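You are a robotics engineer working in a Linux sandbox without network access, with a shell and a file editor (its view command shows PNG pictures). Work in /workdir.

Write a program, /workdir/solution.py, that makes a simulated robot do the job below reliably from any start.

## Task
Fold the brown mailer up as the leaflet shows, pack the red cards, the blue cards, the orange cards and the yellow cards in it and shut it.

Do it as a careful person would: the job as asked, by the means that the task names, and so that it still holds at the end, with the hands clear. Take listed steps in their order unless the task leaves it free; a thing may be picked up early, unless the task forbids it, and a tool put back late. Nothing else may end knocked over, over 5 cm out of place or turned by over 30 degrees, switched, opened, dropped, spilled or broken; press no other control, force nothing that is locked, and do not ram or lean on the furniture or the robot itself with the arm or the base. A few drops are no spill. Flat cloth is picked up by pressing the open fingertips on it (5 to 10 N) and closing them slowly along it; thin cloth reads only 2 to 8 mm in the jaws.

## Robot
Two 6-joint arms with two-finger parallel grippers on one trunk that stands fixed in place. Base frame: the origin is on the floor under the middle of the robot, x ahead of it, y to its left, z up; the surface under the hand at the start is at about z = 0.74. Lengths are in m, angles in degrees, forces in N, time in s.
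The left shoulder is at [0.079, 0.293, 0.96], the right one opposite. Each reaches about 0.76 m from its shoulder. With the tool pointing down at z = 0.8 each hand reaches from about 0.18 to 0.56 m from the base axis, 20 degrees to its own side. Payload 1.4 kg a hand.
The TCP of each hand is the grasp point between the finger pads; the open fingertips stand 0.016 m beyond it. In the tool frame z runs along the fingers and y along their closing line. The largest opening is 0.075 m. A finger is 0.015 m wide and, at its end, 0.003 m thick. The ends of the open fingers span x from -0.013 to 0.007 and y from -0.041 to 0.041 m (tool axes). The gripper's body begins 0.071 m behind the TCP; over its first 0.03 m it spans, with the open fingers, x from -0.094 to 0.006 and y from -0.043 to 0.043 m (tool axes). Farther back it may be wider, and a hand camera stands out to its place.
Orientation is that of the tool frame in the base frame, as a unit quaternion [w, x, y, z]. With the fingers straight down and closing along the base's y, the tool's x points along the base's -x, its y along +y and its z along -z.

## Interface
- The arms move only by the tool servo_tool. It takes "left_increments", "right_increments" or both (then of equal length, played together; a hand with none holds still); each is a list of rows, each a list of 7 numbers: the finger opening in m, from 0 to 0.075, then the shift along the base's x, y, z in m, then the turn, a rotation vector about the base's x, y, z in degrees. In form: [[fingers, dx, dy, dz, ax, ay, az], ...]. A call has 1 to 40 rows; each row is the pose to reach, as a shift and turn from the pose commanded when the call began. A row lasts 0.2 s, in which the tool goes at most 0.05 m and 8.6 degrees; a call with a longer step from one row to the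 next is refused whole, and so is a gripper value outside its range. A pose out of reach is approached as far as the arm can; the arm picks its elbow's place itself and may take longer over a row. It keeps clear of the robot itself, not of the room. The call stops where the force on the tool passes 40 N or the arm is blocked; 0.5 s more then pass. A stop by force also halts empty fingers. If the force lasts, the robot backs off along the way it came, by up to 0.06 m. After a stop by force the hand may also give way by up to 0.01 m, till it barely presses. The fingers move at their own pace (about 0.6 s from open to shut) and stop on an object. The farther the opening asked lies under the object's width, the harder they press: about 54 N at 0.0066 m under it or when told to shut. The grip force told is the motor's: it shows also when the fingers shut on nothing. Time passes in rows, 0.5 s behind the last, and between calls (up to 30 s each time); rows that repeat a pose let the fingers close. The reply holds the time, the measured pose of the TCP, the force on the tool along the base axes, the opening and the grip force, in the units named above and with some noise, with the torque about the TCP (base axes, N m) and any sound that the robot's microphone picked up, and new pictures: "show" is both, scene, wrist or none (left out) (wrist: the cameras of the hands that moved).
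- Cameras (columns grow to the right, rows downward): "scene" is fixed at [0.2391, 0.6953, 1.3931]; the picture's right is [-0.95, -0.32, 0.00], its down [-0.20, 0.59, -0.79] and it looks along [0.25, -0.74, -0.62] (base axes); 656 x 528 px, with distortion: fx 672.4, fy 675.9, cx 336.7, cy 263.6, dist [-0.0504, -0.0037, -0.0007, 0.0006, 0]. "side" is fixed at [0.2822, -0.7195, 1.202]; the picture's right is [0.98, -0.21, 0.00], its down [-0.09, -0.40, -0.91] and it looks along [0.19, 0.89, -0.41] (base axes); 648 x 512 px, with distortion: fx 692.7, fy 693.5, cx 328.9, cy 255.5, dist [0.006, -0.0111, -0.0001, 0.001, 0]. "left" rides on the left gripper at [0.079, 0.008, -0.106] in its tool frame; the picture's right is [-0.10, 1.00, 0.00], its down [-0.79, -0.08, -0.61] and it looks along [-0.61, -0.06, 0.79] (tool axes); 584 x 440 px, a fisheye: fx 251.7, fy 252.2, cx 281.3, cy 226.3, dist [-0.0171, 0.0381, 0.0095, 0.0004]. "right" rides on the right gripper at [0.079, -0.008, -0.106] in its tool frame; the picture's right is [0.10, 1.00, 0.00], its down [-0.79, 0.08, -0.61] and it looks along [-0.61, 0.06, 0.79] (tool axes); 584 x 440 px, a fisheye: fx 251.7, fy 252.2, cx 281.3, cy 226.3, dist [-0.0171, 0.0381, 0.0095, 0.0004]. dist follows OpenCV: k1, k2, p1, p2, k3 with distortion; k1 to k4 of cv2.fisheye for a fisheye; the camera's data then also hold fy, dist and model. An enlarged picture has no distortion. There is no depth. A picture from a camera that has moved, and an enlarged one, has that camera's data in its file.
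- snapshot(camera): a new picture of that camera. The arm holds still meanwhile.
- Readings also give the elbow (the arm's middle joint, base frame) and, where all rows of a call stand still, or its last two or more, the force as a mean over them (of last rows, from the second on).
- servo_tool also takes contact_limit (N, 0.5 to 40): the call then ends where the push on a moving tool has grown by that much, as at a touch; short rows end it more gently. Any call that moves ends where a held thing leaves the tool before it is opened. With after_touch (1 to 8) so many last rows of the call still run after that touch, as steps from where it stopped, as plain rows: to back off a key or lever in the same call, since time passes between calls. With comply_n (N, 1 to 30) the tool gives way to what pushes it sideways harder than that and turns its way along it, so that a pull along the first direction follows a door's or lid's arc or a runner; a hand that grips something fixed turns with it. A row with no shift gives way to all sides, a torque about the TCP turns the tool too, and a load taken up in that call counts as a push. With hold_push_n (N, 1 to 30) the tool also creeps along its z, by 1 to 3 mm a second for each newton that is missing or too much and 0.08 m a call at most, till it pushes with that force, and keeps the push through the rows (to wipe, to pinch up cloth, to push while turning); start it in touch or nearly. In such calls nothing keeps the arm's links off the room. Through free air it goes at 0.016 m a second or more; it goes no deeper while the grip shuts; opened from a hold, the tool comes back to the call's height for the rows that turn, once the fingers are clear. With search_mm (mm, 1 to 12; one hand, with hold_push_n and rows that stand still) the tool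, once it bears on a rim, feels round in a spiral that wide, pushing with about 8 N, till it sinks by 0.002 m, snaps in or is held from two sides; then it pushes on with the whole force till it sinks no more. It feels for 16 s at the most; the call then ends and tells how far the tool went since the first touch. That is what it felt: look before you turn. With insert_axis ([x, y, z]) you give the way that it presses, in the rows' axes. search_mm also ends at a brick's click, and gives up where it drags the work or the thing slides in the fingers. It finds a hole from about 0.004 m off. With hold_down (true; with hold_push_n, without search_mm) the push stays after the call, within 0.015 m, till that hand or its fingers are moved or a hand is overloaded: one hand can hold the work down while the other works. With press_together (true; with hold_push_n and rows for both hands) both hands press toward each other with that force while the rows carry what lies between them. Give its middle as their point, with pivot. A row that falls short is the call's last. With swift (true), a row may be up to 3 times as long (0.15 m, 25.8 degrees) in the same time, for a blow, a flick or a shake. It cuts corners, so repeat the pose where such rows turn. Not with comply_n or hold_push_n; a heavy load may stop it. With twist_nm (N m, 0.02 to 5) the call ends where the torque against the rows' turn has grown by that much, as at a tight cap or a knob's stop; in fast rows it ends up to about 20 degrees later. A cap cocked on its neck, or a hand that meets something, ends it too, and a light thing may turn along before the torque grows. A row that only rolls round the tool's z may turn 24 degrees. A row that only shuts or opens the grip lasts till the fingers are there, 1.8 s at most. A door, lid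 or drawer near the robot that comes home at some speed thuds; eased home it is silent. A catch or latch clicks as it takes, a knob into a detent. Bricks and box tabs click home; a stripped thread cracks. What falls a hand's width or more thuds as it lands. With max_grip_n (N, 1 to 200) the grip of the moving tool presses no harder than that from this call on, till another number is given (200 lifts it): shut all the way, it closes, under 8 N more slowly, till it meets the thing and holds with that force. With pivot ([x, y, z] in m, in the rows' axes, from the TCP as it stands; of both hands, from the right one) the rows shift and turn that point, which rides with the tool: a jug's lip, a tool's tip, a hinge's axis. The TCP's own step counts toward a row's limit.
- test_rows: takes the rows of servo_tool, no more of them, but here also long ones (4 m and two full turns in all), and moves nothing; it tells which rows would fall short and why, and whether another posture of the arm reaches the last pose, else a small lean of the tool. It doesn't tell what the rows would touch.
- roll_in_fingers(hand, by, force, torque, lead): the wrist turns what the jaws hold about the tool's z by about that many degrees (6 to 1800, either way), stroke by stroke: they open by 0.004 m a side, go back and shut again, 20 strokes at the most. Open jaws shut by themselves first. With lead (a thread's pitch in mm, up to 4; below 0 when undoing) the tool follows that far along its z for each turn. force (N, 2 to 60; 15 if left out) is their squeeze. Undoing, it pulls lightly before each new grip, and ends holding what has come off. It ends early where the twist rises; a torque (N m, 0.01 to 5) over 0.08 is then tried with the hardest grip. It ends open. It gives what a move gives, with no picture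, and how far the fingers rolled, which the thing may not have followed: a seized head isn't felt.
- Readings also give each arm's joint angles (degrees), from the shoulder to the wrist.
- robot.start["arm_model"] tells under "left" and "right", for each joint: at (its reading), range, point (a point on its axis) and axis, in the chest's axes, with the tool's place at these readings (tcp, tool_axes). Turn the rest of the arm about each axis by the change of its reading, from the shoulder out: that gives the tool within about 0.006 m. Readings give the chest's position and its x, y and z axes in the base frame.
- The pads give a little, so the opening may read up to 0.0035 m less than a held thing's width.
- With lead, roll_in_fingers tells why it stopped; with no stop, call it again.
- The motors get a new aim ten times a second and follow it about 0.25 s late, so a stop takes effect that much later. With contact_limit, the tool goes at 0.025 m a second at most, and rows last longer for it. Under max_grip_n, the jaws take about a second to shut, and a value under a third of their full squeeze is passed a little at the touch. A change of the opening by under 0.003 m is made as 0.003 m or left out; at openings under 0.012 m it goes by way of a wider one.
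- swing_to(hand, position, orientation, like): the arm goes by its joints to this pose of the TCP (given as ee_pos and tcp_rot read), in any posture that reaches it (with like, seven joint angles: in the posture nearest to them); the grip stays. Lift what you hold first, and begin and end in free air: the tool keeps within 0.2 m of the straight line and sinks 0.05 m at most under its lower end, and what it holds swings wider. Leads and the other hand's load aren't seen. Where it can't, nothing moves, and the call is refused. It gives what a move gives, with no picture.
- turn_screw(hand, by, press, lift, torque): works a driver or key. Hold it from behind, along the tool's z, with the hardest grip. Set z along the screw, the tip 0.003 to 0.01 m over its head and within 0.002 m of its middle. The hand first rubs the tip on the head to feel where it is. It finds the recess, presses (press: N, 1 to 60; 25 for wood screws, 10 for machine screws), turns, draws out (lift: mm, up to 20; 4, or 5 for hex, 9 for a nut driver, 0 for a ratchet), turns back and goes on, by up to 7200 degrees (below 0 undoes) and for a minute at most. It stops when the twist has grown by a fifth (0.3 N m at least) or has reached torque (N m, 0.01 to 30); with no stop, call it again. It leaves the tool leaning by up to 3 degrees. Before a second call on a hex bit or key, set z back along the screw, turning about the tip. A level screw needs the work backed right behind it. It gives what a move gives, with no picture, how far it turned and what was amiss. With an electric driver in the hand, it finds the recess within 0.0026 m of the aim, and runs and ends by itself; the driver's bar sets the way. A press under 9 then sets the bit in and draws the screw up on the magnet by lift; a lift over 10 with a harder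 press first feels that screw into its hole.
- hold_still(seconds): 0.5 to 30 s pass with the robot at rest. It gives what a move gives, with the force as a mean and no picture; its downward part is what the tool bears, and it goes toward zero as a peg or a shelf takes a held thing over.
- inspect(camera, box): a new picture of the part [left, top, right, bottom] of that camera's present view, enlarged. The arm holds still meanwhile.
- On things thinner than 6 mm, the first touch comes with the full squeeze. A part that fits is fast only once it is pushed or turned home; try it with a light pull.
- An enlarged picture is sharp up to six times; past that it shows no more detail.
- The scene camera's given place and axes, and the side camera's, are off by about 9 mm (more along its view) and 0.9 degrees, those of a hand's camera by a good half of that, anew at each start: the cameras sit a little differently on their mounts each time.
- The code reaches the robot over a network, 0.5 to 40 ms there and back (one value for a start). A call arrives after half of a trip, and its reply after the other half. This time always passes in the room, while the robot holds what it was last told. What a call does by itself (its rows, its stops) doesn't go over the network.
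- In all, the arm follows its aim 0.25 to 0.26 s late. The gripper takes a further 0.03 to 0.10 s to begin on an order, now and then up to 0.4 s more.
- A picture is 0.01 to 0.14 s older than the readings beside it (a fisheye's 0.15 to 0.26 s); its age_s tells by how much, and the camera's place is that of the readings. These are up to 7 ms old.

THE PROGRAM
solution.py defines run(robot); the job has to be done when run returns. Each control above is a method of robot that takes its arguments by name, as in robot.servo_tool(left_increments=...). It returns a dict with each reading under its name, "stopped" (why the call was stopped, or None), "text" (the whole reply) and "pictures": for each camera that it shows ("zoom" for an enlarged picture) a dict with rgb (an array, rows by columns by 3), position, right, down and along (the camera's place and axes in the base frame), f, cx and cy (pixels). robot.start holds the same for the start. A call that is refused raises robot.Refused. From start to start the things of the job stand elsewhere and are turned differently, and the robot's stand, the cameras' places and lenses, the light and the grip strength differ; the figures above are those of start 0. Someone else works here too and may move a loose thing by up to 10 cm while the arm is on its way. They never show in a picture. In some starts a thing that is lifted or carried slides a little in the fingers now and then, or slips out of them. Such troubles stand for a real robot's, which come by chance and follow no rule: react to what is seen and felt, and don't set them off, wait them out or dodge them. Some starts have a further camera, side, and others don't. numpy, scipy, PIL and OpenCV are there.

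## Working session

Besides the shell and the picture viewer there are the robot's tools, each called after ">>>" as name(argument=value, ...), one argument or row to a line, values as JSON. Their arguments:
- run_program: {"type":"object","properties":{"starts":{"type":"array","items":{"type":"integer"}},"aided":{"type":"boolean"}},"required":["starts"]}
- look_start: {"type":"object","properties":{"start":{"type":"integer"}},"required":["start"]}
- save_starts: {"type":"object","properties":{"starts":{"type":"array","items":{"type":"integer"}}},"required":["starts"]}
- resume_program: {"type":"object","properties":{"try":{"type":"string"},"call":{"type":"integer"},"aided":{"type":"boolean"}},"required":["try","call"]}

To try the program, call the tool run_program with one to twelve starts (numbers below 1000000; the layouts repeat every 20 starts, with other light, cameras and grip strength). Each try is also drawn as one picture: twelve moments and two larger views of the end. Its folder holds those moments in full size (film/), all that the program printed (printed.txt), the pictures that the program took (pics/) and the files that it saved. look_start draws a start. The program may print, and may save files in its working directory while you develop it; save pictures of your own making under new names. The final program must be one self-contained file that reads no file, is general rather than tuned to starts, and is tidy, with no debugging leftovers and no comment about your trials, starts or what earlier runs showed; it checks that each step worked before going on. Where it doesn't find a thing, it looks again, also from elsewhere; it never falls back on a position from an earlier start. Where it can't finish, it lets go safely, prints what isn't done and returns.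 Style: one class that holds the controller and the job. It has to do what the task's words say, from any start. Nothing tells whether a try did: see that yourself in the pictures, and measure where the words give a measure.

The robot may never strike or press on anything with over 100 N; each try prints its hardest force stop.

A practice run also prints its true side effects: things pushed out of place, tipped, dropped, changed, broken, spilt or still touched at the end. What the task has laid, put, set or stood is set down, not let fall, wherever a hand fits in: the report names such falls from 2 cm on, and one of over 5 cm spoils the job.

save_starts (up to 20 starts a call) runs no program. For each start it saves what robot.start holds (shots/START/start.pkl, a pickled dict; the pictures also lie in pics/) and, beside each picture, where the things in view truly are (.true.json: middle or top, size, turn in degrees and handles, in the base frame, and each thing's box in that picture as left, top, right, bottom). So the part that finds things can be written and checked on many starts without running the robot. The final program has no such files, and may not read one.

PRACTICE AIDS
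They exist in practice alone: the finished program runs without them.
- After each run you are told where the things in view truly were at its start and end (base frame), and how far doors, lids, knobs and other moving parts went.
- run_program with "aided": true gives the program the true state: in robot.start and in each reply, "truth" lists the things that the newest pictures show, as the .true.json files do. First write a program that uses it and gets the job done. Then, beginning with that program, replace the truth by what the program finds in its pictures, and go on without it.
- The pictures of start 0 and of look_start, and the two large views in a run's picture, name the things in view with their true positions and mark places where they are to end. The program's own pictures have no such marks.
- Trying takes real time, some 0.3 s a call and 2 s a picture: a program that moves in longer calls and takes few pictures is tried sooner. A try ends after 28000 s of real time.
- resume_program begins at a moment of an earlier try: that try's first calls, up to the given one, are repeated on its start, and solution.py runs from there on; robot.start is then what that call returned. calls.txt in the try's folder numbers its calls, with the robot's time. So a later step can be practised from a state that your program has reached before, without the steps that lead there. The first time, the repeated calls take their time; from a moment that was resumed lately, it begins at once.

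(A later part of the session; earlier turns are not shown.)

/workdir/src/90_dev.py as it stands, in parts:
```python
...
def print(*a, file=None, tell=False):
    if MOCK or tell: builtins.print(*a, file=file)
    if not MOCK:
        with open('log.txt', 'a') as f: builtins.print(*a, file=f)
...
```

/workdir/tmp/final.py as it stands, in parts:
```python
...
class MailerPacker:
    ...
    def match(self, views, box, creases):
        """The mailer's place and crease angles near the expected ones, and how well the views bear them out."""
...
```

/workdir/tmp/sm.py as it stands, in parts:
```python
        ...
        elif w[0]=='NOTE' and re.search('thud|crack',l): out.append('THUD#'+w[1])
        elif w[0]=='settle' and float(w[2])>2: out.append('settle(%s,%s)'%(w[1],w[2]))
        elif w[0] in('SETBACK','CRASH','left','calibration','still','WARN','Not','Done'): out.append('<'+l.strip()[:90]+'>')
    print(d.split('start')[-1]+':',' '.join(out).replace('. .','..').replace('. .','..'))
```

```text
truly, parts that move: brown mailer right back ear turns from 90 (shut) to 0 (open) degrees: 0 at the start, -4.4 to 155.6 on the way, 89.6 at the end; brown mailer right wall top turns from 90 (shut) to 0 (open) degrees: 0 at the start, -0.5 to 95 on the way, 93.5 at the end; brown mailer right outer wall turns from 90 (shut) to 0 (open) degrees: 0 at the start, -0.1 to 89.9 on the way, 89.5 at the end; brown mailer right inner wall turns from 90 (shut) to 0 (open) degrees: 0 at the start, 0 to 109.6 on the way, 85.8 at the end; brown mailer right lid wing turns from 90 (shut) to 0 (open) degrees: 0 at the start, 0 to 158.1 on the way, 94 at the end; brown mailer right front ear turns from 90 (shut) to 0 (open) degrees: -0 at the start, -12.7 to 157 on the way, 89.6 at the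 end; brown mailer back wall turns from 90 (shut) to 0 (open) degrees: -0 at the start, -0.1 to 136.8 on the way, 90.9 at the end; brown mailer lid turns from 90 (shut) to 0 (open) degrees: -0 at the start, -123.6 to 91.2 on the way, 91.2 at the end
SETBACK 1005 j.close_box() the mailer is not to be seen
END call 1005 t 1701

start 34: the program ran to its end; ended at 284 s after 210 calls; force stops 0; side effects: none; picture: runs/096_start34/film.png
truly, at the start (base frame, m): brown mailer middle [0.387, -0.012, 0.741], turned -91.0 degrees; red cards middle [0.493, 0.213, 0.749], turned 0.0 degrees; brown mailer inside top [0.391, -0.012, 0.743], turned -91.0 degrees; blue cards middle [0.595, -0.2, 0.749], turned 2.0 degrees; orange cards middle [0.585, 0.191, 0.749], turned 10.0 degrees; yellow cards middle [0.673, -0.243, 0.749], turned -17.0 degrees; pink ticket roll middle [0.36, -0.432, 0.755], turned -15.0 degrees; pink ticket roll middle [0.288, -0.433, 0.755], turned -65.0 degrees; pink ticket roll middle [0.422, -0.388, 0.755], turned 10.0 degrees; pink ticket roll middle [0.356, -0.358, 0.755], turned -40.0 degrees; pink ticket roll middle [0.284, -0.36, 0.755], turned -90.0 degrees; peg stand middle [0.547, -0.39, 0.767], turned -90.0 degrees; brown mailer right inner wall middle [0.384, -0.198, 0.741], turned to 0.0 degrees (shut 90.0, open 0.0); brown mailer left inner wall middle [0.391, 0.175, 0.741], turned to 0.0 degrees (shut 90.0, open 0.0); brown mailer right wall top middle [0.385, -0.167, 0.741], turned to 0.0 degrees (shut 90.0, open 0.0); brown mailer left wall top middle [0.39, 0.143, 0.741], turned to 0.0 degrees (shut 90.0, open 0.0)
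truly, at the end (base frame, m): brown mailer middle [0.387, -0.012, 0.741], turned -91.0 degrees; red cards middle [0.493, 0.213, 0.749], turned 0.0 degrees; brown mailer inside top [0.391, -0.012, 0.743], turned -91.0 degrees; blue cards middle [0.595, -0.2, 0.749], turned 2.0 degrees; orange cards middle [0.585, 0.191, 0.749], turned 10.0 degrees; yellow cards middle [0.673, -0.243, 0.749], turned -17.0 degrees; pink ticket roll middle [0.284, -0.36, 0.755], turned -90.0 degrees; pink ticket roll middle [0.356, -0.358, 0.755], turned -40.0 degrees; pink ticket roll middle [0.288, -0.433, 0.755], turned -65.0 degrees; brown mailer right inner wall middle [0.384, -0.198, 0.741], turned to 0.0 degrees (shut 90.0, open 0.0); pink ticket roll middle [0.36, -0.432, 0.755], turned -15.0 degrees; pink ticket roll middle [0.422, -0.388, 0.755], turned 10.0 degrees; brown mailer left inner wall middle [0.391, 0.175, 0.741], turned to 0.0 degrees (shut 90.0, open 0.0); brown mailer right wall top middle [0.385, -0.167, 0.741], turned to 0.0 degrees (shut 90.0, open 0.0); brown mailer left wall top middle [0.39, 0.143, 0.741], turned to 0.0 degrees (shut 90.0, open 0.0); brown mailer right front ear middle [0.294, -0.129, 0.741], turned to -0.0 degrees (shut 90.0, open 0.0)
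truly, parts that move: brown mailer right inner wall turns from 90 (shut) to 0 (open) degrees: 0 at the start, 0 to 0 on the way, 0 at the end; brown mailer left inner wall turns from 90 (shut) to 0 (open) degrees: 0 at the start, 0 to 0 on the way, 0 at the end; brown mailer right wall top turns from 90 (shut) to 0 (open) degrees: 0 at the start, 0 to 0 on the way, 0 at the end; brown mailer left wall top turns from 90 (shut) to 0 (open) degrees: 0 at the start, 0 to 0 on the way, 0 at the end; brown mailer right front ear turns from 90 (shut) to 0 (open) degrees: -0 at the start, -0 to -0 on the way, -0 at the end; brown mailer left outer wall turns from 90 (shut) to 0 (open) degrees: 0 at the start, 0 to 0 on the way, 0 at the end; brown mailer left front ear turns from 90 (shut) to 0 (open) degrees: -0 at the start, -0 to -0 on the way, -0 at the end; brown mailer left back ear turns from 90 (shut) to 0 (open) degrees: 0 at the start, 0 to 0 on the way, 0 at the end
SETBACK 210 j.survey(j.calibrate()) the flat blank is not to be seen
END call 210 t 284

start 35: the program ran to its end; ended at 2106 s after 1509 calls; force stops 0; side effects: none; picture: runs/096_start35/film.png
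truly, at the start (base frame, m): brown mailer middle [0.242, 0.133, 0.741], turned -92.0 degrees; red cards middle [0.399, 0.29, 0.749], turned 0.0 degrees; brown mailer inside top [0.246, 0.133, 0.743], turned -92.0 degrees; blue cards middle [0.432, -0.103, 0.749], turned 28.0 degrees; orange cards middle [0.512, 0.303, 0.749], turned 155.0 degrees; yellow cards middle [0.576, -0.145, 0.749], turned -7.0 degrees; brown mailer right outer wall middle [0.238, 0.011, 0.741], turned to 0.0 degrees (shut 90.0, open 0.0); brown mailer right wall top middle [0.237, -0.022, 0.741], turned to 0.0 degrees (shut 90.0, open 0.0); brown mailer right inner wall middle [0.236, -0.053, 0.741], turned to 0.0 degrees (shut 90.0, open 0.0); brown mailer right back ear middle [0.33, 0.011, 0.741], turned to 0.0 degrees (shut 90.0, open 0.0); brown mailer right front ear middle [0.146, 0.018, 0.741], turned to -0.0 degrees (shut 90.0, open 0.0); brown mailer back wall middle [0.335, 0.13, 0.741], turned to -0.0 degrees (shut 90.0, open 0.0); brown mailer right lid wing middle [0.425, 0.023, 0.741], turned to 0.0 degrees (shut 90.0, open 0.0); brown mailer left back ear middle [0.338, 0.248, 0.741], turned to 0.0 degrees (shut 90.0, open 0.0); brown mailer left wall top middle [0.248, 0.288, 0.741], turned to 0.0 degrees (shut 90.0, open 0.0); brown mailer left inner wall middle [0.249, 0.32, 0.741], turned to 0.0 degrees (shut 90.0, open 0.0)
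truly, at the end (base frame, m): brown mailer middle [0.39, 0.081, 0.741], turned -111.0 degrees; red cards middle [0.435, 0.106, 0.752], turned -21.0 degrees; brown mailer inside top [0.394, 0.08, 0.743], turned -111.0 degrees; blue cards middle [0.408, 0.035, 0.752], turned -21.0 degrees; orange cards middle [0.378, 0.124, 0.752], turned -21.0 degrees; yellow cards middle [0.354, 0.057, 0.752], turned -21.0 degrees; brown mailer left wall top middle [0.422, 0.165, 0.799], turned to 93.4 degrees (shut 90.0, open 0.0); brown mailer right wall top middle [0.357, -0.003, 0.799], turned to 93.5 degrees (shut 90.0, open 0.0); brown mailer left front ear middle [0.389, 0.178, 0.77], turned to 89.6 degrees (shut 90.0, open 0.0); brown mailer right back ear middle [0.39, -0.015, 0.769], turned to 89.6 degrees (shut 90.0, open 0.0); brown mailer left lid wing middle [0.419, 0.158, 0.776], turned to 89.6 degrees (shut 90.0, open 0.0); brown mailer left outer wall middle [0.424, 0.169, 0.771], turned to 89.5 degrees (shut 90.0, open 0.0); brown mailer right outer wall middle [0.356, -0.006, 0.771], turned to 89.5 degrees (shut 90.0, open 0.0); brown mailer left inner wall middle [0.421, 0.162, 0.771], turned to 85.9 degrees (shut 90.0, open 0.0); brown mailer right lid wing middle [0.361, 0.006, 0.776], turned to 93.8 degrees (shut 90.0, open 0.0); brown mailer right inner wall middle [0.359, 0.001, 0.771], turned to 85.8 degrees (shut 90.0, open 0.0)
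truly, parts that move: brown mailer right outer wall turns from 90 (shut) to 0 (open) degrees: 0 at the start, -0.1 to 90 on the way, 89.5 at the end; brown mailer right wall top turns from 90 (shut) to 0 (open) degrees: 0 at the start, 0 to 97.5 on the way, 93.5 at the end; brown mailer right inner wall turns from 90 (shut) to 0 (open) degrees: 0 at the start, -0.1 to 110.1 on the way, 85.8 at the end; brown mailer right back ear turns from 90 (shut) to 0 (open) degrees: 0 at the start, -6.9 to 152.9 on the way, 89.6 at the end; brown mailer right front ear turns from 90 (shut) to 0 (open) degrees: -0 at the start, -21.2 to 155.4 on the way, 89.6 at the end; brown mailer back wall turns from 90 (shut) to 0 (open) degrees: -0 at the start, -0 to 138 on the way, 90.9 at the end; brown mailer right lid wing turns from 90 (shut) to 0 (open) degrees: 0 at the start, 0 to 159 on the way, 93.8 at the end; brown mailer left back ear turns from 90 (shut) to 0 (open) degrees: 0 at the start, -6.9 to 147.7 on the way, 89.6 at the end
END call 1509 t 2103

start 36: the program ran to its end; ended at 1518 s after 886 calls; force stops 1, the hardest at 40 N; side effects: none; picture: runs/096_start36/film.png
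truly, at the start (base frame, m): brown mailer middle [0.299, -0.017, 0.741], turned -74.0 degrees; red cards middle [0.415, 0.184, 0.749], turned 104.0 degrees; brown mailer inside top [0.303, -0.015, 0.743], turned -74.0 degrees; blue cards middle [0.43, -0.307, 0.749], turned -112.0 degrees; orange cards middle [0.685, 0.132, 0.749], turned 140.0 degrees; yellow cards middle [0.593, -0.16, 0.749], turned 129.0 degrees; brown mailer left back ear middle [0.355, 0.123, 0.741], turned to 0.0 degrees (shut 90.0, open 0.0); brown mailer left outer wall middle [0.265, 0.101, 0.741], turned to 0.0 degrees (shut 90.0, open 0.0); brown mailer left wall top middle [0.256, 0.132, 0.741], turned to 0.0 degrees (shut 90.0, open 0.0); brown mailer right front ear middle [0.244, -0.156, 0.741], turned to -0.0 degrees (shut 90.0, open 0.0); brown mailer right wall top middle [0.342, -0.165, 0.741], turned to 0.0 degrees (shut 90.0, open 0.0); brown mailer right outer wall middle [0.333, -0.134, 0.741], turned to 0.0 degrees (shut 90.0, open 0.0); brown mailer left inner wall middle [0.248, 0.163, 0.741], turned to 0.0 degrees (shut 90.0, open 0.0); brown mailer right inner wall middle [0.351, -0.196, 0.741], turned to 0.0 degrees (shut 90.0, open 0.0); brown mailer back wall middle [0.389, 0.009, 0.741], turned to -0.0 degrees (shut 90.0, open 0.0); brown mailer left lid wing middle [0.45, 0.134, 0.741], turned to 0.0 degrees (shut 90.0, open 0.0)
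truly, at the end (base frame, m): brown mailer middle [0.397, -0.052, 0.741], turned -111.0 degrees; red cards middle [0.441, -0.028, 0.752], turned -21.0 degrees; brown mailer inside top [0.4, -0.053, 0.743], turned -111.0 degrees; blue cards middle [0.416, -0.098, 0.752], turned -21.0 degrees; orange cards middle [0.385, -0.004, 0.752], turned -21.0 degrees; yellow cards middle [0.36, -0.079, 0.752], turned 159.0 degrees; brown mailer right wall top middle [0.364, -0.136, 0.799], turned to 90.8 degrees (shut 90.0, open 0.0); brown mailer left wall top middle [0.429, 0.032, 0.8], turned to 82.2 degrees (shut 90.0, open 0.0); brown mailer left front ear middle [0.396, 0.045, 0.77], turned to 89.6 degrees (shut 90.0, open 0.0); brown mailer right back ear middle [0.397, -0.148, 0.769], turned to 89.6 degrees (shut 90.0, open 0.0); brown mailer right outer wall middle [0.363, -0.139, 0.771], turned to 89.5 degrees (shut 90.0, open 0.0); brown mailer right lid wing middle [0.368, -0.126, 0.776], turned to 95.1 degrees (shut 90.0, open 0.0); brown mailer right inner wall middle [0.365, -0.132, 0.771], turned to 88.5 degrees (shut 90.0, open 0.0); brown mailer left outer wall middle [0.43, 0.035, 0.771], turned to 89.6 degrees (shut 90.0, open 0.0); brown mailer left lid wing middle [0.426, 0.025, 0.776], turned to 90.0 degrees (shut 90.0, open 0.0); brown mailer left inner wall middle [0.428, 0.029, 0.772], turned to 97.0 degrees (shut 90.0, open 0.0)
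truly, parts that move: brown mailer left back ear turns from 90 (shut) to 0 (open) degrees: 0 at the start, -5.2 to 152.8 on the way, 89.6 at the end; brown mailer left outer wall turns from 90 (shut) to 0 (open) degrees: 0 at the start, -0.1 to 90.2 on the way, 89.6 at the end; brown mailer left wall top turns from 90 (shut) to 0 (open) degrees: 0 at the start, 0 to 97.9 on the way, 82.2 at the end; brown mailer right front ear turns from 90 (shut) to 0 (open) degrees: -0 at the start, -10.7 to 156.1 on the way, 89.6 at the end; brown mailer right wall top turns from 90 (shut) to 0 (open) degrees: 0 at the start, 0 to 94.2 on the way, 90.8 at the end; brown mailer right outer wall turns from 90 (shut) to 0 (open) degrees: 0 at the start, -0.1 to 90.1 on the way, 89.5 at the end; brown mailer left inner wall turns from 90 (shut) to 0 (open) degrees: 0 at the start, 0 to 100.9 on the way, 97 at the end; brown mailer right inner wall turns from 90 (shut) to 0 (open) degrees: 0 at the start, -0.1 to 110.4 on the way, 88.5 at the end
END call 886 t 1517

start 37: the program ran to its end; ended at 840 s after 421 calls; force stops 0; side effects: none; picture: runs/096_start37/film.png
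truly, at the start (base frame, m): brown mailer middle [0.419, 0.044, 0.741], turned -65.0 degrees; red cards middle [0.534, 0.315, 0.749], turned -97.0 degrees; brown mailer inside top [0.422, 0.046, 0.743], turned -65.0 degrees; blue cards middle [0.6, -0.123, 0.749], turned -173.0 degrees; orange cards middle [0.699, 0.31, 0.749], turned 88.0 degrees; yellow cards middle [0.72, -0.112, 0.749], turned 175.0 degrees; pink ticket roll middle [0.338, -0.333, 0.755], turned -65.0 degrees; pink ticket roll middle [0.41, -0.332, 0.755], turned -15.0 degrees; brown mailer left inner wall middle [0.341, 0.214, 0.741], turned to 0.0 degrees (shut 90.0, open 0.0); brown mailer left wall top middle [0.354, 0.185, 0.741], turned to 0.0 degrees (shut 90.0, open 0.0); brown mailer left outer wall middle [0.367, 0.155, 0.741], turned to 0.0 degrees (shut 90.0, open 0.0); brown mailer left front ear middle [0.286, 0.113, 0.741], turned to -0.0 degrees (shut 90.0, open 0.0); brown mailer left back ear middle [0.452, 0.19, 0.741], turned to 0.0 degrees (shut 90.0, open 0.0); pink ticket roll middle [0.334, -0.26, 0.755], turned -90.0 degrees; pink ticket roll middle [0.472, -0.288, 0.755], turned 10.0 degrees; pink ticket roll middle [0.406, -0.258, 0.755], turned -40.0 degrees
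truly, at the end (base frame, m): brown mailer middle [0.364, 0.073, 0.745], turned -79.0 degrees; red cards middle [0.534, 0.315, 0.749], turned -97.0 degrees; brown mailer inside top [0.367, 0.074, 0.746], turned -79.0 degrees; blue cards middle [0.6, -0.123, 0.749], turned -173.0 degrees; orange cards middle [0.699, 0.31, 0.749], turned 88.0 degrees; yellow cards middle [0.72, -0.112, 0.749], turned 175.0 degrees; brown mailer right inner wall middle [0.401, -0.11, 0.745], turned to -0.0 degrees (shut 90.0, open 0.0); brown mailer right wall top middle [0.394, -0.079, 0.745], turned to 0.3 degrees (shut 90.0, open 0.0); brown mailer right outer wall middle [0.388, -0.047, 0.745], turned to -0.0 degrees (shut 90.0, open 0.0); brown mailer right front ear middle [0.298, -0.061, 0.749], turned to -0.2 degrees (shut 90.0, open 0.0); brown mailer right back ear middle [0.477, -0.025, 0.747], turned to 0.0 degrees (shut 90.0, open 0.0); pink ticket roll middle [0.334, -0.26, 0.755], turned -90.0 degrees; pink ticket roll middle [0.406, -0.258, 0.755], turned -40.0 degrees; brown mailer left wall top middle [0.333, 0.225, 0.745], turned to 1.0 degrees (shut 90.0, open 0.0); brown mailer left inner wall middle [0.326, 0.256, 0.745], turned to 0.6 degrees (shut 90.0, open 0.0); brown mailer left back ear middle [0.43, 0.207, 0.747], turned to 0.7 degrees (shut 90.0, open 0.0)
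truly, parts that move: brown mailer left inner wall turns from 90 (shut) to 0 (open) degrees: 0 at the start, 0 to 0.7 on the way, 0.6 at the end; brown mailer left wall top turns from 90 (shut) to 0 (open) degrees: 0 at the start, 0 to 1.1 on the way, 1 at the end; brown mailer left outer wall turns from 90 (shut) to 0 (open) degrees: 0 at the start, -0.6 to 0.6 on the way, -0 at the end; brown mailer left front ear turns from 90 (shut) to 0 (open) degrees: -0 at the start, -0.6 to 1 on the way, 0.9 at the end; brown mailer left back ear turns from 90 (shut) to 0 (open) degrees: 0 at the start, 0 to 1.3 on the way, 0.7 at the end; brown mailer right front ear turns from 90 (shut) to 0 (open) degrees: -0 at the start, -0.2 to -0 on the way, -0.2 at the end; brown mailer left lid wing turns from 90 (shut) to 0 (open) degrees: 0 at the start, 0 to 160.1 on the way, 89.5 at the end; brown mailer back wall turns from 90 (shut) to 0 (open) degrees: -0 at the start, -25.2 to 0.3 on the way, -3.7 at the end
SETBACK 421 j.crease_walls() the mailer does not slide into reach
END call 421 t 838
```

```bash
cd /workdir && python3 tmp/sm.py 096; grep -H gauge runs/096_start*/log.txt | cut -c10-
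```

```text
22: <still 85.3> <calibration [12, 12] 5.9> . |cal=62| drag:r . shift:b Pb ... |arr=110| wL11 wL98 |wing=154| flap66 wR11 wR93 |lid=243| back74 front15 front87 iL13 iR13 |walls=339| feL87 beL90 feR91 beR92 |ears=463| front85 lid-74 |side1=524| lid-73 |side2=570| Pr . Pb . Po settle(4.3,3.6) . Py settle(3.9,4.3) . |packed=666| lid4 lid3 lid27 lid90 |end=769|
29: <still 80.3> <calibration [12, 12] 5.7> . |cal=62| drag:r . shift:r Pr . shift:o Po settle(7.3,4.4) settle(4.4,3.9) ... |arr=131| wL11 wL99 |wing=179| flap68 wR11 wR92 |lid=267| back74 front12 front84 iL14 iR13 |walls=361| feL88 beL88 feR92 beR90 |ears=484| front86 lid-75 |side1=546| lid-74 |side2=585| drag:r . Pr . Pb . drag:o . Po . Py settle(2.9,2.3) . |packed=691| lid2 lid1 lid27 lid90 |end=795|
30: <still 72.9> <calibration [12, 11] 6.5> . |cal=62| shift:y Py settle(6.8,6.2) . shift:b Pb . shift:r Pr . |arr=122| wL11 wL98 |wing=179| flap67 wR11 wR95 |lid=266| back75 . front12 front90 settle(2.0,2.3) iL14 iR13 |walls=373| feL85 feL94 beL91 feR90 beR90 |ears=515| front87 lid-74 |side1=579| settle(3.2,4.9) settle(6.6,9.1) lid-74 |side2=624| Pr . Pb settle(2.0,2.7) . Po settle(2.7,2.1) . Py settle(6.0,3.1) settle(3.1,2.4) settle(2.3,3.6) . |packed=717| lid4 lid3 lid25 lid89(score0.19) |end=823|
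31: <still 96.4> <calibration [12, 12] 6.7> . |cal=62| shift:r Pr ... |arr=104| wL12 wL95 |wing=157| flap38 . flap62 wR11 wR97 |lid=280| back3 . back-1 back-0(score0.20) back8 <SETBACK 382 j.crease_walls() a crease does not stay folded>
32: <still 98.6> <calibration [12, 12] 6.8> . |cal=62| .. |arr=82| wL11 wL94 |wing=131| STOP#166(left 40 N ) op0.0 flap40 . STOP#187(left 43 N ) op0.0 flap35 STOP#198(left 44 N ) op0.0 flap35 STOP#209(left 42 N ) op0.0 flap35 <SETBACK 217 j.crease_lid() a crease does not stay folded>
33: <still 70.6> <calibration [12, 12] 6.6> . |cal=62| shift:b Pb settle(2.6,3.9) . shift:r Pr settle(3.3,2.1) . shift:y Py .. |arr=136| settle(5.5,2.9) settle(2.9,3.2) <WARN moved orange [546. 215.] [565. 189.] #149> wL11 wL94 |wing=199| drag:o . shift:o Po settle(2.5,3.0) . flap0 flap11 . flap69 settle(2.7,3.0) wR11 wR92 |lid=405| back73 front11 front128 settle(3.0,2.1) iL13 settle(2.5,2.1) iR16 |walls=500| feL-2 feL61 feL98 beL89 feR94 beR93 |ears=685| settle(4.5,2.9) front84 lid-74 |side1=748| lid-73 |side2=792| Pr . Pb . Po settle(3.6,4.3) . Py settle(3.3,2.2) . |packed=889| lid4 lid3 lid26(score0.20) <SETBACK 1005 j.close_box() the mailer is not to be seen>
34: <still 99.2> <calibration [6, 12] 5.2> <still 99.2> <calibration [5, 12] 5.7> <still 99.2> <calibration [6, 12] 5.2> <still 99.2> <calibration [5, 12] 5.2> <SETBACK 210 j.survey(j.calibrate()) the flat blank is not to be seen>
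35: <still 53.7> <calibration [10, 12] 7.1> . |cal=62| shift:b <WARN moved blue [ 439. -104.] [ 435. -119.] #65> Pb(MOVED -4 -14) <WARN moved blue [ 435. -119.] [ 439. -105.] #69> . shift:b <WARN moved blue [ 439. -105.] [ 435. -118.] #74> Pb(MOVED -4 -13) <WARN moved blue [ 435. -118.] [ 439. -104.] #78> . shift:b <WARN moved blue [ 439. -104.] [ 439. -117.] #83> Pb(MOVED 0 -12) <WARN moved blue [ 439. -117.] [ 439. -104.] #87> . shift:b <WARN moved blue [ 439. -104.] [ 435. -119.] #92> Pb(MOVED -3 -14) <WARN moved blue [ 435. -119.] [ 440. -105.] #96> . shift:b <WARN moved blue [ 440. -105.] [ 435. -118.] #101> Pb(MOVED -4 -13) <WARN moved blue [ 435. -118.] [ 440. -104.] #105> . shift:b <WARN moved blue [ 440. -104.] [ 437. -117.] #110> Pb(MOVED -3 -13) <WARN moved blue [ 437. -117.] [ 439. -104.] #114> . shift:b <WARN moved blue [ 439. -104.] [ 439. -116.] #119> Pb(MOVED 0 -12) <WARN moved blue [ 439. -116.] [ 439. -104.] #123> . shift:b <WARN moved blue [ 439. -104.] [ 435. -118.] #128> Pb(MOVED -3 -14) <WARN moved blue [ 435. -118.] [ 439. -104.] #132> . shift:b <WARN moved blue [ 439. -104.] [ 435. -118.] #137> Pb(MOVED -4 -14) <WARN moved blue [ 435. -118.] [ 439. -104.] #141> . shift:b <WARN moved blue [ 439. -104.] [ 436. -117.] #146> Pb(MOVED -3 -13) <WARN moved blue [ 436. -117.] [ 439. -104.] #150> .. shift:b <WARN moved blue [ 439. -104.] [ 435. -119.] #165> Pb(MOVED -3 -14) <WARN moved blue [ 435. -119.] [ 439. -104.] #169> . shift:b <WARN moved blue [ 439. -104.] [ 437. -118.] #174> Pb(MOVED -2 -14) <WARN moved blue [ 437. -118.] [ 439. -104.] #178> . shift:b <WARN moved blue [ 439. -104.] [ 435. -118.] #183> Pb(MOVED -4 -14) <WARN moved blue [ 435. -118.] [ 439. -104.] #187> . shift:b <WARN moved blue [ 439. -104.] [ 435. -119.] #192> Pb(MOVED -3 -14) <WARN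 moved blue [ 435. -119.] [ 439. -104.] #196> . shift:b <WARN moved blue [ 439. -104.] [ 435. -119.] #201> Pb(MOVED -4 -14) <WARN moved blue [ 435. -119.] [ 440. -104.] #205> . shift:b <WARN moved blue [ 440. -104.] [ 435. -119.] #210> Pb(MOVED -4 -14) <WARN moved blue [ 435. -119.] [ 440. -104.] #214> . shift:b <WARN moved blue [ 440. -104.] [ 435. -118.] #219> Pb(MOVED -4 -14) <WARN moved blue [ 435. -118.] [ 440. -104.] #223> . shift:b <WARN moved blue [ 440. -104.] [ 438. -117.] #228> Pb(MOVED -1 -12) <WARN moved blue [ 438. -117.] [ 439. -104.] #232> . shift:b <WARN moved blue [ 439. -104.] [ 435. -118.] #237> Pb(MOVED -4 -13) <WARN moved blue [ 435. -118.] [ 439. -104.] #241> . shift:b <WARN moved blue [ 439. -104.] [ 435. -119.] #246> Pb(MOVED -4 -14) <WARN moved blue [ 435. -119.] [ 439. -104.] #250> . |arr=252| shift:b <WARN moved blue [ 439. -104.] [ 439. -117.] #255> Pb(MOVED 0 -12) <WARN moved blue [ 439. -117.] [ 439. -104.] #259> . shift:b <WARN moved blue [ 439. -104.] [ 435. -119.] #264> Pb(MOVED -3 -15) <WARN moved blue [ 435. -119.] [ 439. -104.] #268> . shift:b <WARN moved blue [ 439. -104.] [ 435. -118.] #273> Pb(MOVED -4 -14) <WARN moved blue [ 435. -118.] [ 439. -104.] #277> . shift:b <WARN moved blue [ 439. -104.] [ 438. -117.] #282> Pb(MOVED 0 -13) <WARN moved blue [ 438. -117.] [ 440. -103.] #286> . shift:b <WARN moved blue [ 440. -103.] [ 435. -118.] #291> Pb(MOVED -4 -14) <WARN moved blue [ 435. -118.] [ 440. -104.] #295> . shift:b <WARN moved blue [ 440. -104.] [ 435. -118.] #300> Pb(MOVED -4 -14) <WARN moved blue [ 435. -118.] [ 439. -104.] #304> . shift:b <WARN moved blue [ 439. -104.] [ 435. -119.] #309> Pb(MOVED -4 -15) <WARN moved blue [ 435. -119.] [ 439. -104.] #313> . shift:b <WARN moved blue [ 439. -104.] [ 434. -118.] #318> Pb(MOVED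 -5 -13) <WARN moved blue [ 434. -118.] [ 439. -104.] #322> . shift:b <WARN moved blue [ 439. -104.] [ 435. -118.] #327> Pb(MOVED -4 -14) <WARN moved blue [ 435. -118.] [ 439. -104.] #331> . shift:b <WARN moved blue [ 439. -104.] [ 434. -118.] #336> Pb(MOVED -4 -14) <WARN moved blue [ 434. -118.] [ 440. -104.] #340> . shift:b <WARN moved blue [ 440. -104.] [ 439. -118.] #345> Pb(MOVED 0 -13) <WARN moved blue [ 439. -118.] [ 439. -104.] #349> . shift:b <WARN moved blue [ 439. -104.] [ 435. -120.] #354> Pb(MOVED -4 -15) <WARN moved blue [ 435. -120.] [ 439. -104.] #358> . shift:b <WARN moved blue [ 439. -104.] [ 435. -118.] #363> Pb(MOVED -4 -14) <WARN moved blue [ 435. -118.] [ 439. -104.] #367> . shift:b <WARN moved blue [ 439. -104.] [ 435. -119.] #372> Pb(MOVED -3 -14) <WARN moved blue [ 435. -119.] [ 439. -104.] #376> . shift:b <WARN moved blue [ 439. -104.] [ 438. -117.] #381> Pb(MOVED -1 -13) <WARN moved blue [ 438. -117.] [ 439. -104.] #385> . shift:b <WARN moved blue [ 439. -104.] [ 435. -119.] #390> Pb(MOVED -3 -14) <WARN moved blue [ 435. -119.] [ 440. -104.] #394> . shift:b <WARN moved blue [ 440. -104.] [ 439. -116.] #399> Pb(MOVED 0 -11) <WARN moved blue [ 439. -116.] [ 440. -104.] #403> . shift:b <WARN moved blue [ 440. -104.] [ 435. -120.] #408> Pb(MOVED -4 -16) <WARN moved blue [ 435. -120.] [ 440. -104.] #412> . shift:b <WARN moved blue [ 440. -104.] [ 435. -118.] #417> Pb(MOVED -4 -13) <WARN moved blue [ 435. -118.] [ 439. -104.] #421> . shift:b <WARN moved blue [ 439. -104.] [ 437. -118.] #426> Pb(MOVED -2 -14) <WARN moved blue [ 437. -118.] [ 440. -104.] #430> . wL11 wL99 |wing=481| shift:b <WARN moved blue [ 440. -104.] [ 435. -119.] #484> Pb(MOVED -4 -15) <WARN moved blue [ 435. -119.] [ 439. -104.] #488> . shift:b <WARN moved blue [ 439. -104.] [ 439.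 -117.] #493> Pb(MOVED 0 -13) <WARN moved blue [ 439. -117.] [ 440. -104.] #497> . shift:b <WARN moved blue [ 440. -104.] [ 435. -119.] #502> Pb(MOVED -4 -14) <WARN moved blue [ 435. -119.] [ 439. -103.] #506> . shift:b <WARN moved blue [ 439. -103.] [ 436. -118.] #511> Pb(MOVED -3 -14) <WARN moved blue [ 436. -118.] [ 439. -104.] #515> . shift:b <WARN moved blue [ 439. -104.] [ 434. -118.] #520> Pb(MOVED -5 -13) <WARN moved blue [ 434. -118.] [ 439. -104.] #524> . shift:b <WARN moved blue [ 439. -104.] [ 435. -119.] #529> Pb(MOVED -4 -15) <WARN moved blue [ 435. -119.] [ 439. -104.] #533> . shift:b <WARN moved blue [ 439. -104.] [ 435. -118.] #538> Pb(MOVED -4 -14) <WARN moved blue [ 435. -118.] [ 440. -104.] #542> . shift:b <WARN moved blue [ 440. -104.] [ 435. -118.] #547> Pb(MOVED -4 -13) <WARN moved blue [ 435. -118.] [ 439. -104.] #551> . shift:b <WARN moved blue [ 439. -104.] [ 439. -117.] #556> Pb(MOVED 0 -13) <WARN moved blue [ 439. -117.] [ 440. -104.] #560> . shift:b <WARN moved blue [ 440. -104.] [ 435. -118.] #565> Pb(MOVED -4 -14) <WARN moved blue [ 435. -118.] [ 439. -104.] #569> . flap69 shift:b <WARN moved blue [ 440. -105.] [ 435. -118.] #615> Pb(MOVED -4 -13) <WARN moved blue [ 435. -118.] [ 440. -104.] #619> . shift:b <WARN moved blue [ 440. -104.] [ 435. -119.] #624> Pb(MOVED -5 -15) <WARN moved blue [ 435. -119.] [ 439. -104.] #628> . shift:b <WARN moved blue [ 439. -104.] [ 435. -118.] #633> Pb(MOVED -3 -14) <WARN moved blue [ 435. -118.] [ 439. -104.] #637> . shift:b <WARN moved blue [ 439. -104.] [ 435. -119.] #642> Pb(MOVED -4 -14) <WARN moved blue [ 435. -119.] [ 439. -104.] #646> . shift:b <WARN moved blue [ 439. -104.] [ 435. -120.] #651> Pb(MOVED -4 -15) <WARN moved blue [ 435. -120.] [ 440. -104.] #655> . shift:b <WARN moved blue [ 440. -104.]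 [ 440. -117.] #660> Pb(MOVED 0 -12) <WARN moved blue [ 440. -117.] [ 439. -104.] #664> . shift:b <WARN moved blue [ 439. -104.] [ 435. -118.] #669> Pb(MOVED -4 -14) <WARN moved blue [ 435. -118.] [ 439. -104.] #673> . shift:b <WARN moved blue [ 439. -104.] [ 437. -118.] #678> Pb(MOVED -2 -13) <WARN moved blue [ 437. -118.] [ 439. -104.] #682> . shift:b <WARN moved blue [ 439. -104.] [ 435. -118.] #687> Pb(MOVED -4 -13) <WARN moved blue [ 435. -118.] [ 439. -104.] #691> . shift:b <WARN moved blue [ 439. -104.] [ 435. -118.] #696> Pb(MOVED -4 -14) <WARN moved blue [ 435. -118.] [ 439. -104.] #700> . shift:b <WARN moved blue [ 439. -104.] [ 435. -118.] #705> Pb(MOVED -4 -14) <WARN moved blue [ 435. -118.] [ 439. -104.] #709> . shift:b <WARN moved blue [ 439. -104.] [ 435. -119.] #714> Pb(MOVED -4 -14) <WARN moved blue [ 435. -119.] [ 439. -103.] #718> . shift:b <WARN moved blue [ 439. -103.] [ 435. -119.] #723> Pb(MOVED -4 -15) <WARN moved blue [ 435. -119.] [ 440. -104.] #727> . shift:b <WARN moved blue [ 440. -104.] [ 435. -118.] #732> Pb(MOVED -5 -13) <WARN moved blue [ 435. -118.] [ 439. -104.] #736> . shift:b <WARN moved blue [ 439. -104.] [ 435. -119.] #741> Pb(MOVED -3 -15) <WARN moved blue [ 435. -119.] [ 439. -104.] #745> . shift:b <WARN moved blue [ 439. -104.] [ 435. -118.] #750> Pb(MOVED -4 -14) <WARN moved blue [ 435. -118.] [ 439. -104.] #754> . shift:b <WARN moved blue [ 439. -104.] [ 438. -117.] #759> Pb(MOVED 0 -12) <WARN moved blue [ 438. -117.] [ 439. -104.] #763> . shift:b <WARN moved blue [ 439. -104.] [ 435. -119.] #768> Pb(MOVED -4 -14) <WARN moved blue [ 435. -119.] [ 440. -104.] #772> . shift:b <WARN moved blue [ 440. -104.] [ 435. -119.] #777> Pb(MOVED -5 -14) <WARN moved blue [ 435. -119.] [ 440. -104.] #781> . shift:b <WARN moved blue [ 440. -104.]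 [ 436. -120.] #786> Pb(MOVED -4 -15) <WARN moved blue [ 436. -120.] [ 440. -104.] #790> . wR11 wR93 |lid=836| shift:b <WARN moved blue [ 439. -104.] [ 439. -117.] #839> Pb(MOVED 0 -13) <WARN moved blue [ 439. -117.] [ 439. -104.] #843> . shift:b <WARN moved blue [ 439. -104.] [ 440. -117.] #848> Pb(MOVED 0 -13) <WARN moved blue [ 440. -117.] [ 439. -104.] #852> . shift:b <WARN moved blue [ 439. -104.] [ 435. -119.] #857> Pb(MOVED -4 -14) <WARN moved blue [ 435. -119.] [ 439. -104.] #861> . shift:b <WARN moved blue [ 439. -104.] [ 435. -119.] #866> Pb(MOVED -4 -14) <WARN moved blue [ 435. -119.] [ 439. -104.] #870> . shift:b <WARN moved blue [ 439. -104.] [ 435. -118.] #875> Pb(MOVED -4 -14) <WARN moved blue [ 435. -118.] [ 439. -104.] #879> . shift:b <WARN moved blue [ 439. -104.] [ 435. -119.] #884> Pb(MOVED -3 -14) <WARN moved blue [ 435. -119.] [ 440. -104.] #888> . shift:b <WARN moved blue [ 440. -104.] [ 439. -118.] #893> Pb(MOVED -1 -13) <WARN moved blue [ 439. -118.] [ 439. -104.] #897> . shift:b <WARN moved blue [ 439. -104.] [ 435. -118.] #902> Pb(MOVED -4 -13) <WARN moved blue [ 435. -118.] [ 439. -104.] #906> . shift:b <WARN moved blue [ 439. -104.] [ 438. -117.] #911> Pb(MOVED -1 -13) <WARN moved blue [ 438. -117.] [ 439. -104.] #915> . shift:b Pb . <WARN moved red [405. 290.] [463. 285.] #954> back74 <left crowding ['red']> <left crowding ['red']> front12 front89 <left crowding ['red']> iL13 <left crowding ['red']> iR13 |walls=1031| <left crowding ['red']> feL90 <left crowding ['red']> beL88 <left crowding ['red']> feR92 <left crowding ['red']> beR92 |ears=1159| <left crowding ['red']> front86 lid-73 |side1=1220| drag:r . <left crowding ['red']> lid-73 |side2=1273| drag:r <WARN moved red [438. 287.] [448. 291.] #1280> . Pr . Pb . shift:o Po settle(3.4,4.0)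 . Po . drag:y . Py . |packed=1403| lid6 lid5 lid28 lid89(score0.13)(err1.5,-4.4) |end=1509|
36: <still 63.7> <calibration [12, 11] 6.5> . |cal=62| shift:y Py . shift:b Pb settle(4.2,2.6) op0.0 <WARN moved blue [ 426. -307.] [ 337. -284.] #99> . shift:r Pr . shift:b Pb settle(2.5,2.8) .. |arr=150| wL10 wL92 |wing=198| flap70 wR10 wR97 |lid=290| back74 front11 front42 . front85 settle(4.2,2.2) iL13 iR13 |walls=424| feL87 beL91 feR92 STOP#518(right 40 N ) op0.0 op0.0 wL92 beR97 |ears=558| shift:b Pb settle(5.7,3.3) . front84 settle(2.4,3.3) lid-74 |side1=640| lid-73 |side2=681| Pr settle(3.5,3.6) . Pb . drag:o . Po settle(2.2,3.0) . Py settle(4.3,5.3) settle(3.7,2.1) . |packed=784| lid5 settle(3.1,2.7) lid4 lid25 lid89 |end=886|
37: <still 59.8> <calibration [12, 12] 5.7> . |cal=62| .. |arr=82| wL11 wL99 |wing=127| flap70 wR12 wR96 |lid=214| back28 . back59 front12 front13 . front12 . (score0.20) (score0.21) . (score0.21) <SETBACK 421 j.crease_walls() the mailer does not slide into reach>
start22/log.txt:gauge [-5.8 -0.   0. ] -0.2 near [275. -52.]
start29/log.txt:gauge [10.3  3.8  0. ] 1.6 near [275.  80.]
start30/log.txt:gauge [2.5 3.  0. ] 1.2 near [275.  80.]
start31/log.txt:gauge [-9.4  7.9  0. ] 0.8 near [288.  80.]
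start32/log.txt:gauge [ -9.7 -17.1   0. ] -3.6 near [275.  76.]
start33/log.txt:gauge [-3.  5.  0.] 0.9 near [275.  56.]
start35/log.txt:gauge [ 7.8 -0.7  0. ] 0.2 near [275.  80.]
start36/log.txt:gauge [-0.2  0.3  0. ] -0.4 near [275. -52.]
start37/log.txt:gauge [7.8 2.9 0. ] 0.8 near [308.  80.]
```

```bash
cd /workdir && python3 - <<'P'
s=open('tmp/sm.py').read()
s=s.replace("    print(d.split('start')[-1]+':',' '.join(out)","    import collections; C=collections.Counter(); o2=[]\n    for t in out:\n        k=re.sub(r'[-\\d. ]','',t); C[k]+=1\n        if C[k]<=4 or t=='.' and o2[-2:]!=['.','.'] or re.match(r'[a-z]+[LR]?-?\\d|\\|',t): o2.append(t)\n    out=o2+['{%s x%d}'%x for x in C.items() if x[1]>6 and x[0]]\n    print(d.split('start')[-1]+':',' '.join(out)").replace("float(w[2])>2: out.append('settle","float(w[2])>4.5: out.append('settle")
open('tmp/sm.py','w').write(s)
P
sed -n '/checkpoint wing/,$p' runs/096_start32/log.txt | head -24 | cut -c1-330; echo; sed -n '/checkpoint wing/,$p' runs/096_start31/log.txt | cut -c1-260
```

```text
== checkpoint wing call 131
#137 t212 lifted: wL 89 off [1.3 2.4] -0.3 tilt 3
#140 t213 under:  off [1.3 2.4] -0.3 tilt 3
#143 t215 freed:  off [1.8 2.5] -0.5 tilt 3
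#148 t220 held: flap 23 off [3.2 2. ] -0.2 tilt 0
  B flap 23/0.5(1,-2) 28/1.5(-2,-1) 32/3.0(-3,-1) 35/4.7(-6,-2) 39/6.6(-6,-2) 43/8.6(-8,-1) 52/10.2(-9,-0) 68/10.5(-9,-0) 84/11.3(-14,-2) 97/12.3(-16,-6) 108/13.3(-15,-8)
#163 t231 pressed: flap 73 off [-4.4 13.1] -4.0 tilt 0
NOTE 165 ['stopped in row 4 (right hand): the held thing left the tool; the commanded pose is now the measured one']
NOTE 166 ['stopped in row 8 (left hand): the force on the tool passed its limit at 40 N (the readings are from after the stop); the commanded pose is now the measured one']
STOPPED stopped in row 8 (left hand): the force on the tool passed its limit at 40 N (the readings are from after the stop); the commanded pose is now the measured one
opening 0.0
#174 look 0.73 at [272.  90.] -2 err [-0.3 -1.1] 0.4 wL 87 flap 40 {flap wL}
#184 look 0.74 at [272.  89.] -2 err [-0.4 -1.8] 0.4  {}
NOTE 187 ['stopped in row 6 (left hand): the force on the tool passed its limit at 43 N (the readings are from after the stop); the commanded pose is now the measured one']
STOPPED stopped in row 6 (left hand): the force on the tool passed its limit at 43 N (the readings are from after the stop); the commanded pose is now the measured one
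opening 0.0
#195 look 0.73 at [273.  89.] -0 err [ 0.  -1.4] 0.3 wL 89 flap 35 {flap wL}
NOTE 198 ['stopped in row 6 (left hand): the force on the tool passed its limit at 44 N (the readings are from after the stop); the commanded pose is now the measured one']
STOPPED stopped in row 6 (left hand): the force on the tool passed its limit at 44 N (the readings are from after the stop); the commanded pose is now the measured one
opening 0.0
#206 look 0.75 at [275.  89.] 0 err [-0.3 -1.4] 0.4 wL 89 flap 35 {flap wL}
NOTE 209 ['stopped in row 6 (left hand): the force on the tool passed its limit at 42 N (the readings are from after the stop); the commanded pose is now the measured one']
STOPPED stopped in row 6 (left hand): the force on the tool passed its limit at 42 N (the readings are from after the stop); the commanded pose is now the measured one
opening 0.0

== checkpoint wing call 157
#163 t235 lifted: wL 88 off [ 1.9 -0.4] 0.4 tilt 3
#166 t236 under:  off [ 1.9 -0.4] 0.4 tilt 3
#169 t238 freed:  off [ 2.9 -0.5] -0.0 tilt 3
#174 t244 held: flap 24 off [ 3.1 -0.5] 0.2 tilt 0
  B flap 23/0.4(-0,-2) 28/1.3(-2,-3) 31/2.8(-4,-3) 34/4.4(-4,-3) 36/6.4(-7,-3) 40/8.6(-7,-2) 47/10.0(-8,-2) 63/10.0(-9,-1) 82/10.0(-13,-2) 96/10.6(-16,-6) 109/11.0(-15,-9)
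#189 t254 pressed: flap 74 off [-7.2 16.3] -4.3 tilt 0
#199 look 0.80 at [284.  98.] -2 err [ 0.1 -0.3] 0.0 flap 38 {flap}
#209 look 0.80 at [290.  78.] -1 err [-0.4 -0.6] -0.1  {}
#214 t321 held: wL 88 off [0.6 0.6] 0.2 tilt 0
  B flap 45/0.7(-2,-3) 52/1.3(-4,-3) 60/2.0(-6,-4) 68/3.0(-7,-4) 77/4.0(-9,-5) 89/4.9(-11,-5) 101/5.5(-13,-6) 115/5.8(-15,-6)
#226 t329 pressed: flap 115 off [0.6 0.6] 0.2 tilt 0
#236 look 0.78 at [290.  78.] -1 err [ 0.1 -0.4] -0.0 flap 62 {flap}
pinch 60.4 56.2 23.1
#250 look 0.78 at [292.  75.] -1 err [-0. -0.] 0.1 wR 11 {wR}
  B wR 18/1.3(1,-2) 21/2.9(1,-2) 28/4.5(2,-3) 50/5.5(4,-2) 100/3.1(3,-3) 113/3.2(3,-7) 126/3.2(2,-5) 135/3.2(2,-5) 141/3.3(1,-4) 145/3.2(1,-4) 150/2.5(1,-3) 155/2.1(1,-2)
#270 t415 pressed: flap 66 wR 161 off [-0.1 -0.1] 0.1 tilt 0
#280 look 0.72 at [292.  75.] -1 err [ 0.  -0.5] 0.1 wR 97 {wR}
== checkpoint lid call 280
wing grip 2.3
#287 t471 z: back 6 lid 4 wL 92 off [-9.9  0.3] 3.4 tilt 18
#305 look 0.23 at [331.  80.] -1 err [-0.4 -0. ] 0.0 wL 86(-36) wR 96(+41) back 3 lid -20 beL 0(-3) beR -0(-3) {back lid beL beR}
#315 look 0.34 at [399.  80.] -2 err [-0.4  0.4] 0.0  {}
wing grip 0.0
#322 t570 z: back 0 off [ 0.4 -0.4] -0.0 tilt 0
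#336 look 0.23 at [399.  80.] -2 err [-0.2  0.5] -0.0 back -1 lid -86 beL 0(+1) beR 0(-0) {back lid beL beR}
NOTE 337 ['left hand out of reach, approached as far as the arm can: row 8 (row 8: joint 4 at its end (1 is at the shoulder); short by 0.009 m and 8.0 degrees)']
wing grip 0.0
#343 t635 z: lid 0 wL 86 off [ 0.1 -0.3] 0.1 tilt 0
#357 look 0.20 at [399.  80.] -2 err [-0.1  0.1] 0.0 wL 86(-36) back -0 lid -19 beL 0(-0) beR 0(-1) {back lid beL beR}
wing grip 0.0
#364 t702 z:  off [0.1 0.2] -0.0 tilt 0
NOTE 377 ['left hand out of reach, approached as far as the arm can: row 4 (row 4: joint 4 at its end (1 is at the shoulder); short by 0.013 m and 7.0 degrees)']
#382 look 0.24 at [399.  80.] -2 err [0.1 0.1] 0.5 wL 86(-31) back 8 lid -33 beL 0(-5) beR 0(-5) {back lid beL beR}
SETBACK 382 j.crease_walls() a crease does not stay folded
END call 382 t 754
```

```bash
cd /workdir && for d in runs/096_start* runs/094_start*; do echo -n "${d##*start}: "; grep -A1 -m1 "B flap" $d/log.txt | sed 's/([^)]*)//g' | tr '\n' ' ' | cut -c1-230; echo; done | grep -v "^$"; for d in runs/096_start* runs/094_start*; do echo -n "${d##*start}: "; grep -A1 -m1 "wing grip" $d/log.txt | tr '\n' ' '; echo; done; sed -n 186,189p runs/096_start32/calls.txt | cut -c1-400; ls runs/096_start32 | head -8
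```

```text
22:   B flap 23/0.6 28/2.0 31/4.1 35/6.1 41/8.0 53/8.9 68/9.1 90/8.9 109/8.7 #184 t259 pressed: flap 117 off [ 2.6 -2.6] 0.3 tilt 0 
29:   B flap 24/0.4 29/1.6 31/3.4 35/5.2 39/6.8 45/8.3 56/9.0 71/9.0 95/8.3 114/8.3 #210 t291 pressed: flap 119 off [-0.3  0.7] -0.2 tilt 0 
30:   B flap 22/0.6 26/1.8 29/3.3 31/4.8 34/6.6 38/8.3 44/9.5 58/9.4 76/8.7 96/8.3 113/8.2 #211 t283 pressed: flap 118 off [ 1.1 -1.6] 0.3 tilt 0 
31:   B flap 23/0.4 28/1.3 31/2.8 34/4.4 36/6.4 40/8.6 47/10.0 63/10.0 82/10.0 96/10.6 109/11.0 #189 t254 pressed: flap 74 off [-7.2 16.3] -4.3 tilt 0 
32:   B flap 23/0.5 28/1.5 32/3.0 35/4.7 39/6.6 43/8.6 52/10.2 68/10.5 84/11.3 97/12.3 108/13.3 #163 t231 pressed: flap 73 off [-4.4 13.1] -4.0 tilt 0 
33:   B flap 25/0.7 40/0.4 52/0.2 64/0.4 76/0.4 88/0.2 94/0.2 101/0.0 104/0.0 109/0.1 #259 t340 pressed:  off [-4.   1.9] 1.5 tilt 0 
34: 
35:   B flap 23/0.6 27/1.7 30/3.3 33/5.0 36/6.9 40/8.6 48/9.8 64/9.7 88/8.7 110/8.4 #602 t682 pressed: flap 120 off [ 2.4 -2.7] 0.6 tilt 0 
36:   B flap 25/0.3 30/1.4 33/3.2 36/5.4 39/7.7 45/9.6 58/10.2 76/9.9 102/8.8 120/8.6 #229 t313 pressed: flap 121 off [1.2 4.8] 0.1 tilt 0 
37:   B flap 29/0.0 35/1.1 37/3.1 40/5.1 43/7.0 49/8.6 60/9.3 74/9.5 92/9.5 112/9.0 #158 t226 pressed: flap 121 off [ 2.2 -1.3] 0.3 tilt 0 
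0:   B flap 22/1.0 26/2.5 27/4.6 31/6.5 35/8.5 42/9.9 55/10.2 75/9.1 101/7.9 118/7.7 #195 t262 pressed: flap 122 off [ 2.2 -0.8] 0.6 tilt 0 
1:   B flap 19/1.3 21/2.8 24/4.6 27/6.4 32/8.0 40/9.2 52/9.5 68/9.0 87/8.1 111/6.5 #243 t322 pressed: flap 109 off [-1.7 -1.1] 1.3 tilt 0 
3:   B flap 25/0.1 31/1.1 34/2.9 36/5.0 40/7.1 48/8.7 61/9.2 80/8.8 101/8.6 120/8.6 #196 t261 pressed: flap 118 off [-1.3  3.5] -0.6 tilt 0 
4:   B flap 23/0.6 28/1.9 31/3.8 34/5.8 38/7.9 45/9.7 61/9.8 82/9.3 105/9.0 #521 t607 pressed: flap 108 off [0.1 1.4] 0.2 tilt 0 
5:   B flap 20/1.3 23/2.8 25/4.8 28/6.8 33/8.9 42/9.9 56/9.9 79/8.5 104/7.4 120/7.4 #197 t269 pressed: flap 121 off [ 1.5 -1.1] 0.4 tilt 0 
6:   B flap 22/0.9 26/2.2 29/4.1 32/6.0 37/7.8 45/9.2 60/9.1 82/8.4 109/7.3 #272 t353 pressed: flap 113 off [ 0.2 -0. ] -0.1 tilt 0 
7:   B flap 21/1.2 25/2.8 28/4.8 32/6.9 39/8.6 51/9.4 70/8.8 95/8.1 118/7.2 #193 t262 pressed: flap 120 off [1. 1.] 0.2 tilt 0 
8:   B flap 23/0.9 28/2.5 31/4.4 34/6.4 39/8.3 47/9.7 63/9.6 84/9.0 108/8.5 #258 t336 pressed: flap 116 off [ 1.6 -0.9] 0.3 tilt 0 
22: wing grip 2.2 #250 t408 z: back 137 beL -5 beR -5 lid -124 off [-0.5  0.8] 0.9 tilt 0 
29: wing grip 2.1 #274 t436 z: back 138 beL -7 beR -7 lid -125 off [-0.7  0.5] 0.3 tilt 0 
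30: wing grip 2.0 #273 t426 z: back 138 beL -8 beR -8 lid -126 off [-0.5  0.7] 0.4 tilt 0 
31: wing grip 2.3 #287 t471 z: back 6 lid 4 wL 92 off [-9.9  0.3] 3.4 tilt 18 
32: 
33: wing grip 2.1 #412 t643 z: back 137 beL -4 beR -4 lid -123 off [-0.6  0.4] 0.6 tilt 0 
34: 
35: wing grip 2.0 #942 t1122 z: back 138 beL -6 beR -6 lid -125 off [0.8 0.2] 0.4 tilt 0 
36: wing grip 2.0 #297 t462 z: back 137 beL -5 beR -5 lid -125 off [-0.7  0.7] 0.8 tilt 0 
37: wing grip 2.1 #221 t373 z: back -20 beR -2 lid -15 wL 93 off [-84.4 -13.2] 3.1 tilt 46 
0: wing grip 2.2 #261 t408 z: back 138 beL -6 beR -6 lid -126 off [-0.3  0.2] 0.8 tilt 0 
1: wing grip 2.0 #306 t467 z: back 139 beL -8 beR -8 lid -124 off [-1.8  0.7] 0.8 tilt 0 
3: wing grip 2.1 #265 t410 z: back 137 beL -5 beR -5 lid -124 off [-0.6  0.4] 0.5 tilt 0 
4: wing grip 2.0 #590 t758 z: back 137 beL -4 beR -4 lid -124 off [-1.   0.7] 0.6 tilt 0 
5: wing grip 2.0 #269 t422 z: back 138 beL -8 beR -8 lid -126 off [-1.   1.1] 0.7 tilt 0 
6: wing grip 2.0 #348 t512 z: back 138 beL -7 beR -7 lid -125 off [-0.2  1.1] 0.3 tilt 0 
7: wing grip 2.0 #261 t410 z: back 137 beL -6 beR -6 lid -125 off [-1.2  1. ] 0.9 tilt 0 
8: wing grip 2.2 #320 t479 z: back 138 beL -7 beR -7 lid -126 off [0.  0.8] 0.3 tilt 0 
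186 296.9 s servo_tool
187 298.8 s servo_tool
188 300.2 s servo_tool
189 302.9 s servo_tool
calls.txt
ck_arr.pkl
ck_cal.pkl
ck_wing.pkl
film
film.png
log.txt
log_000_start.pkl
```

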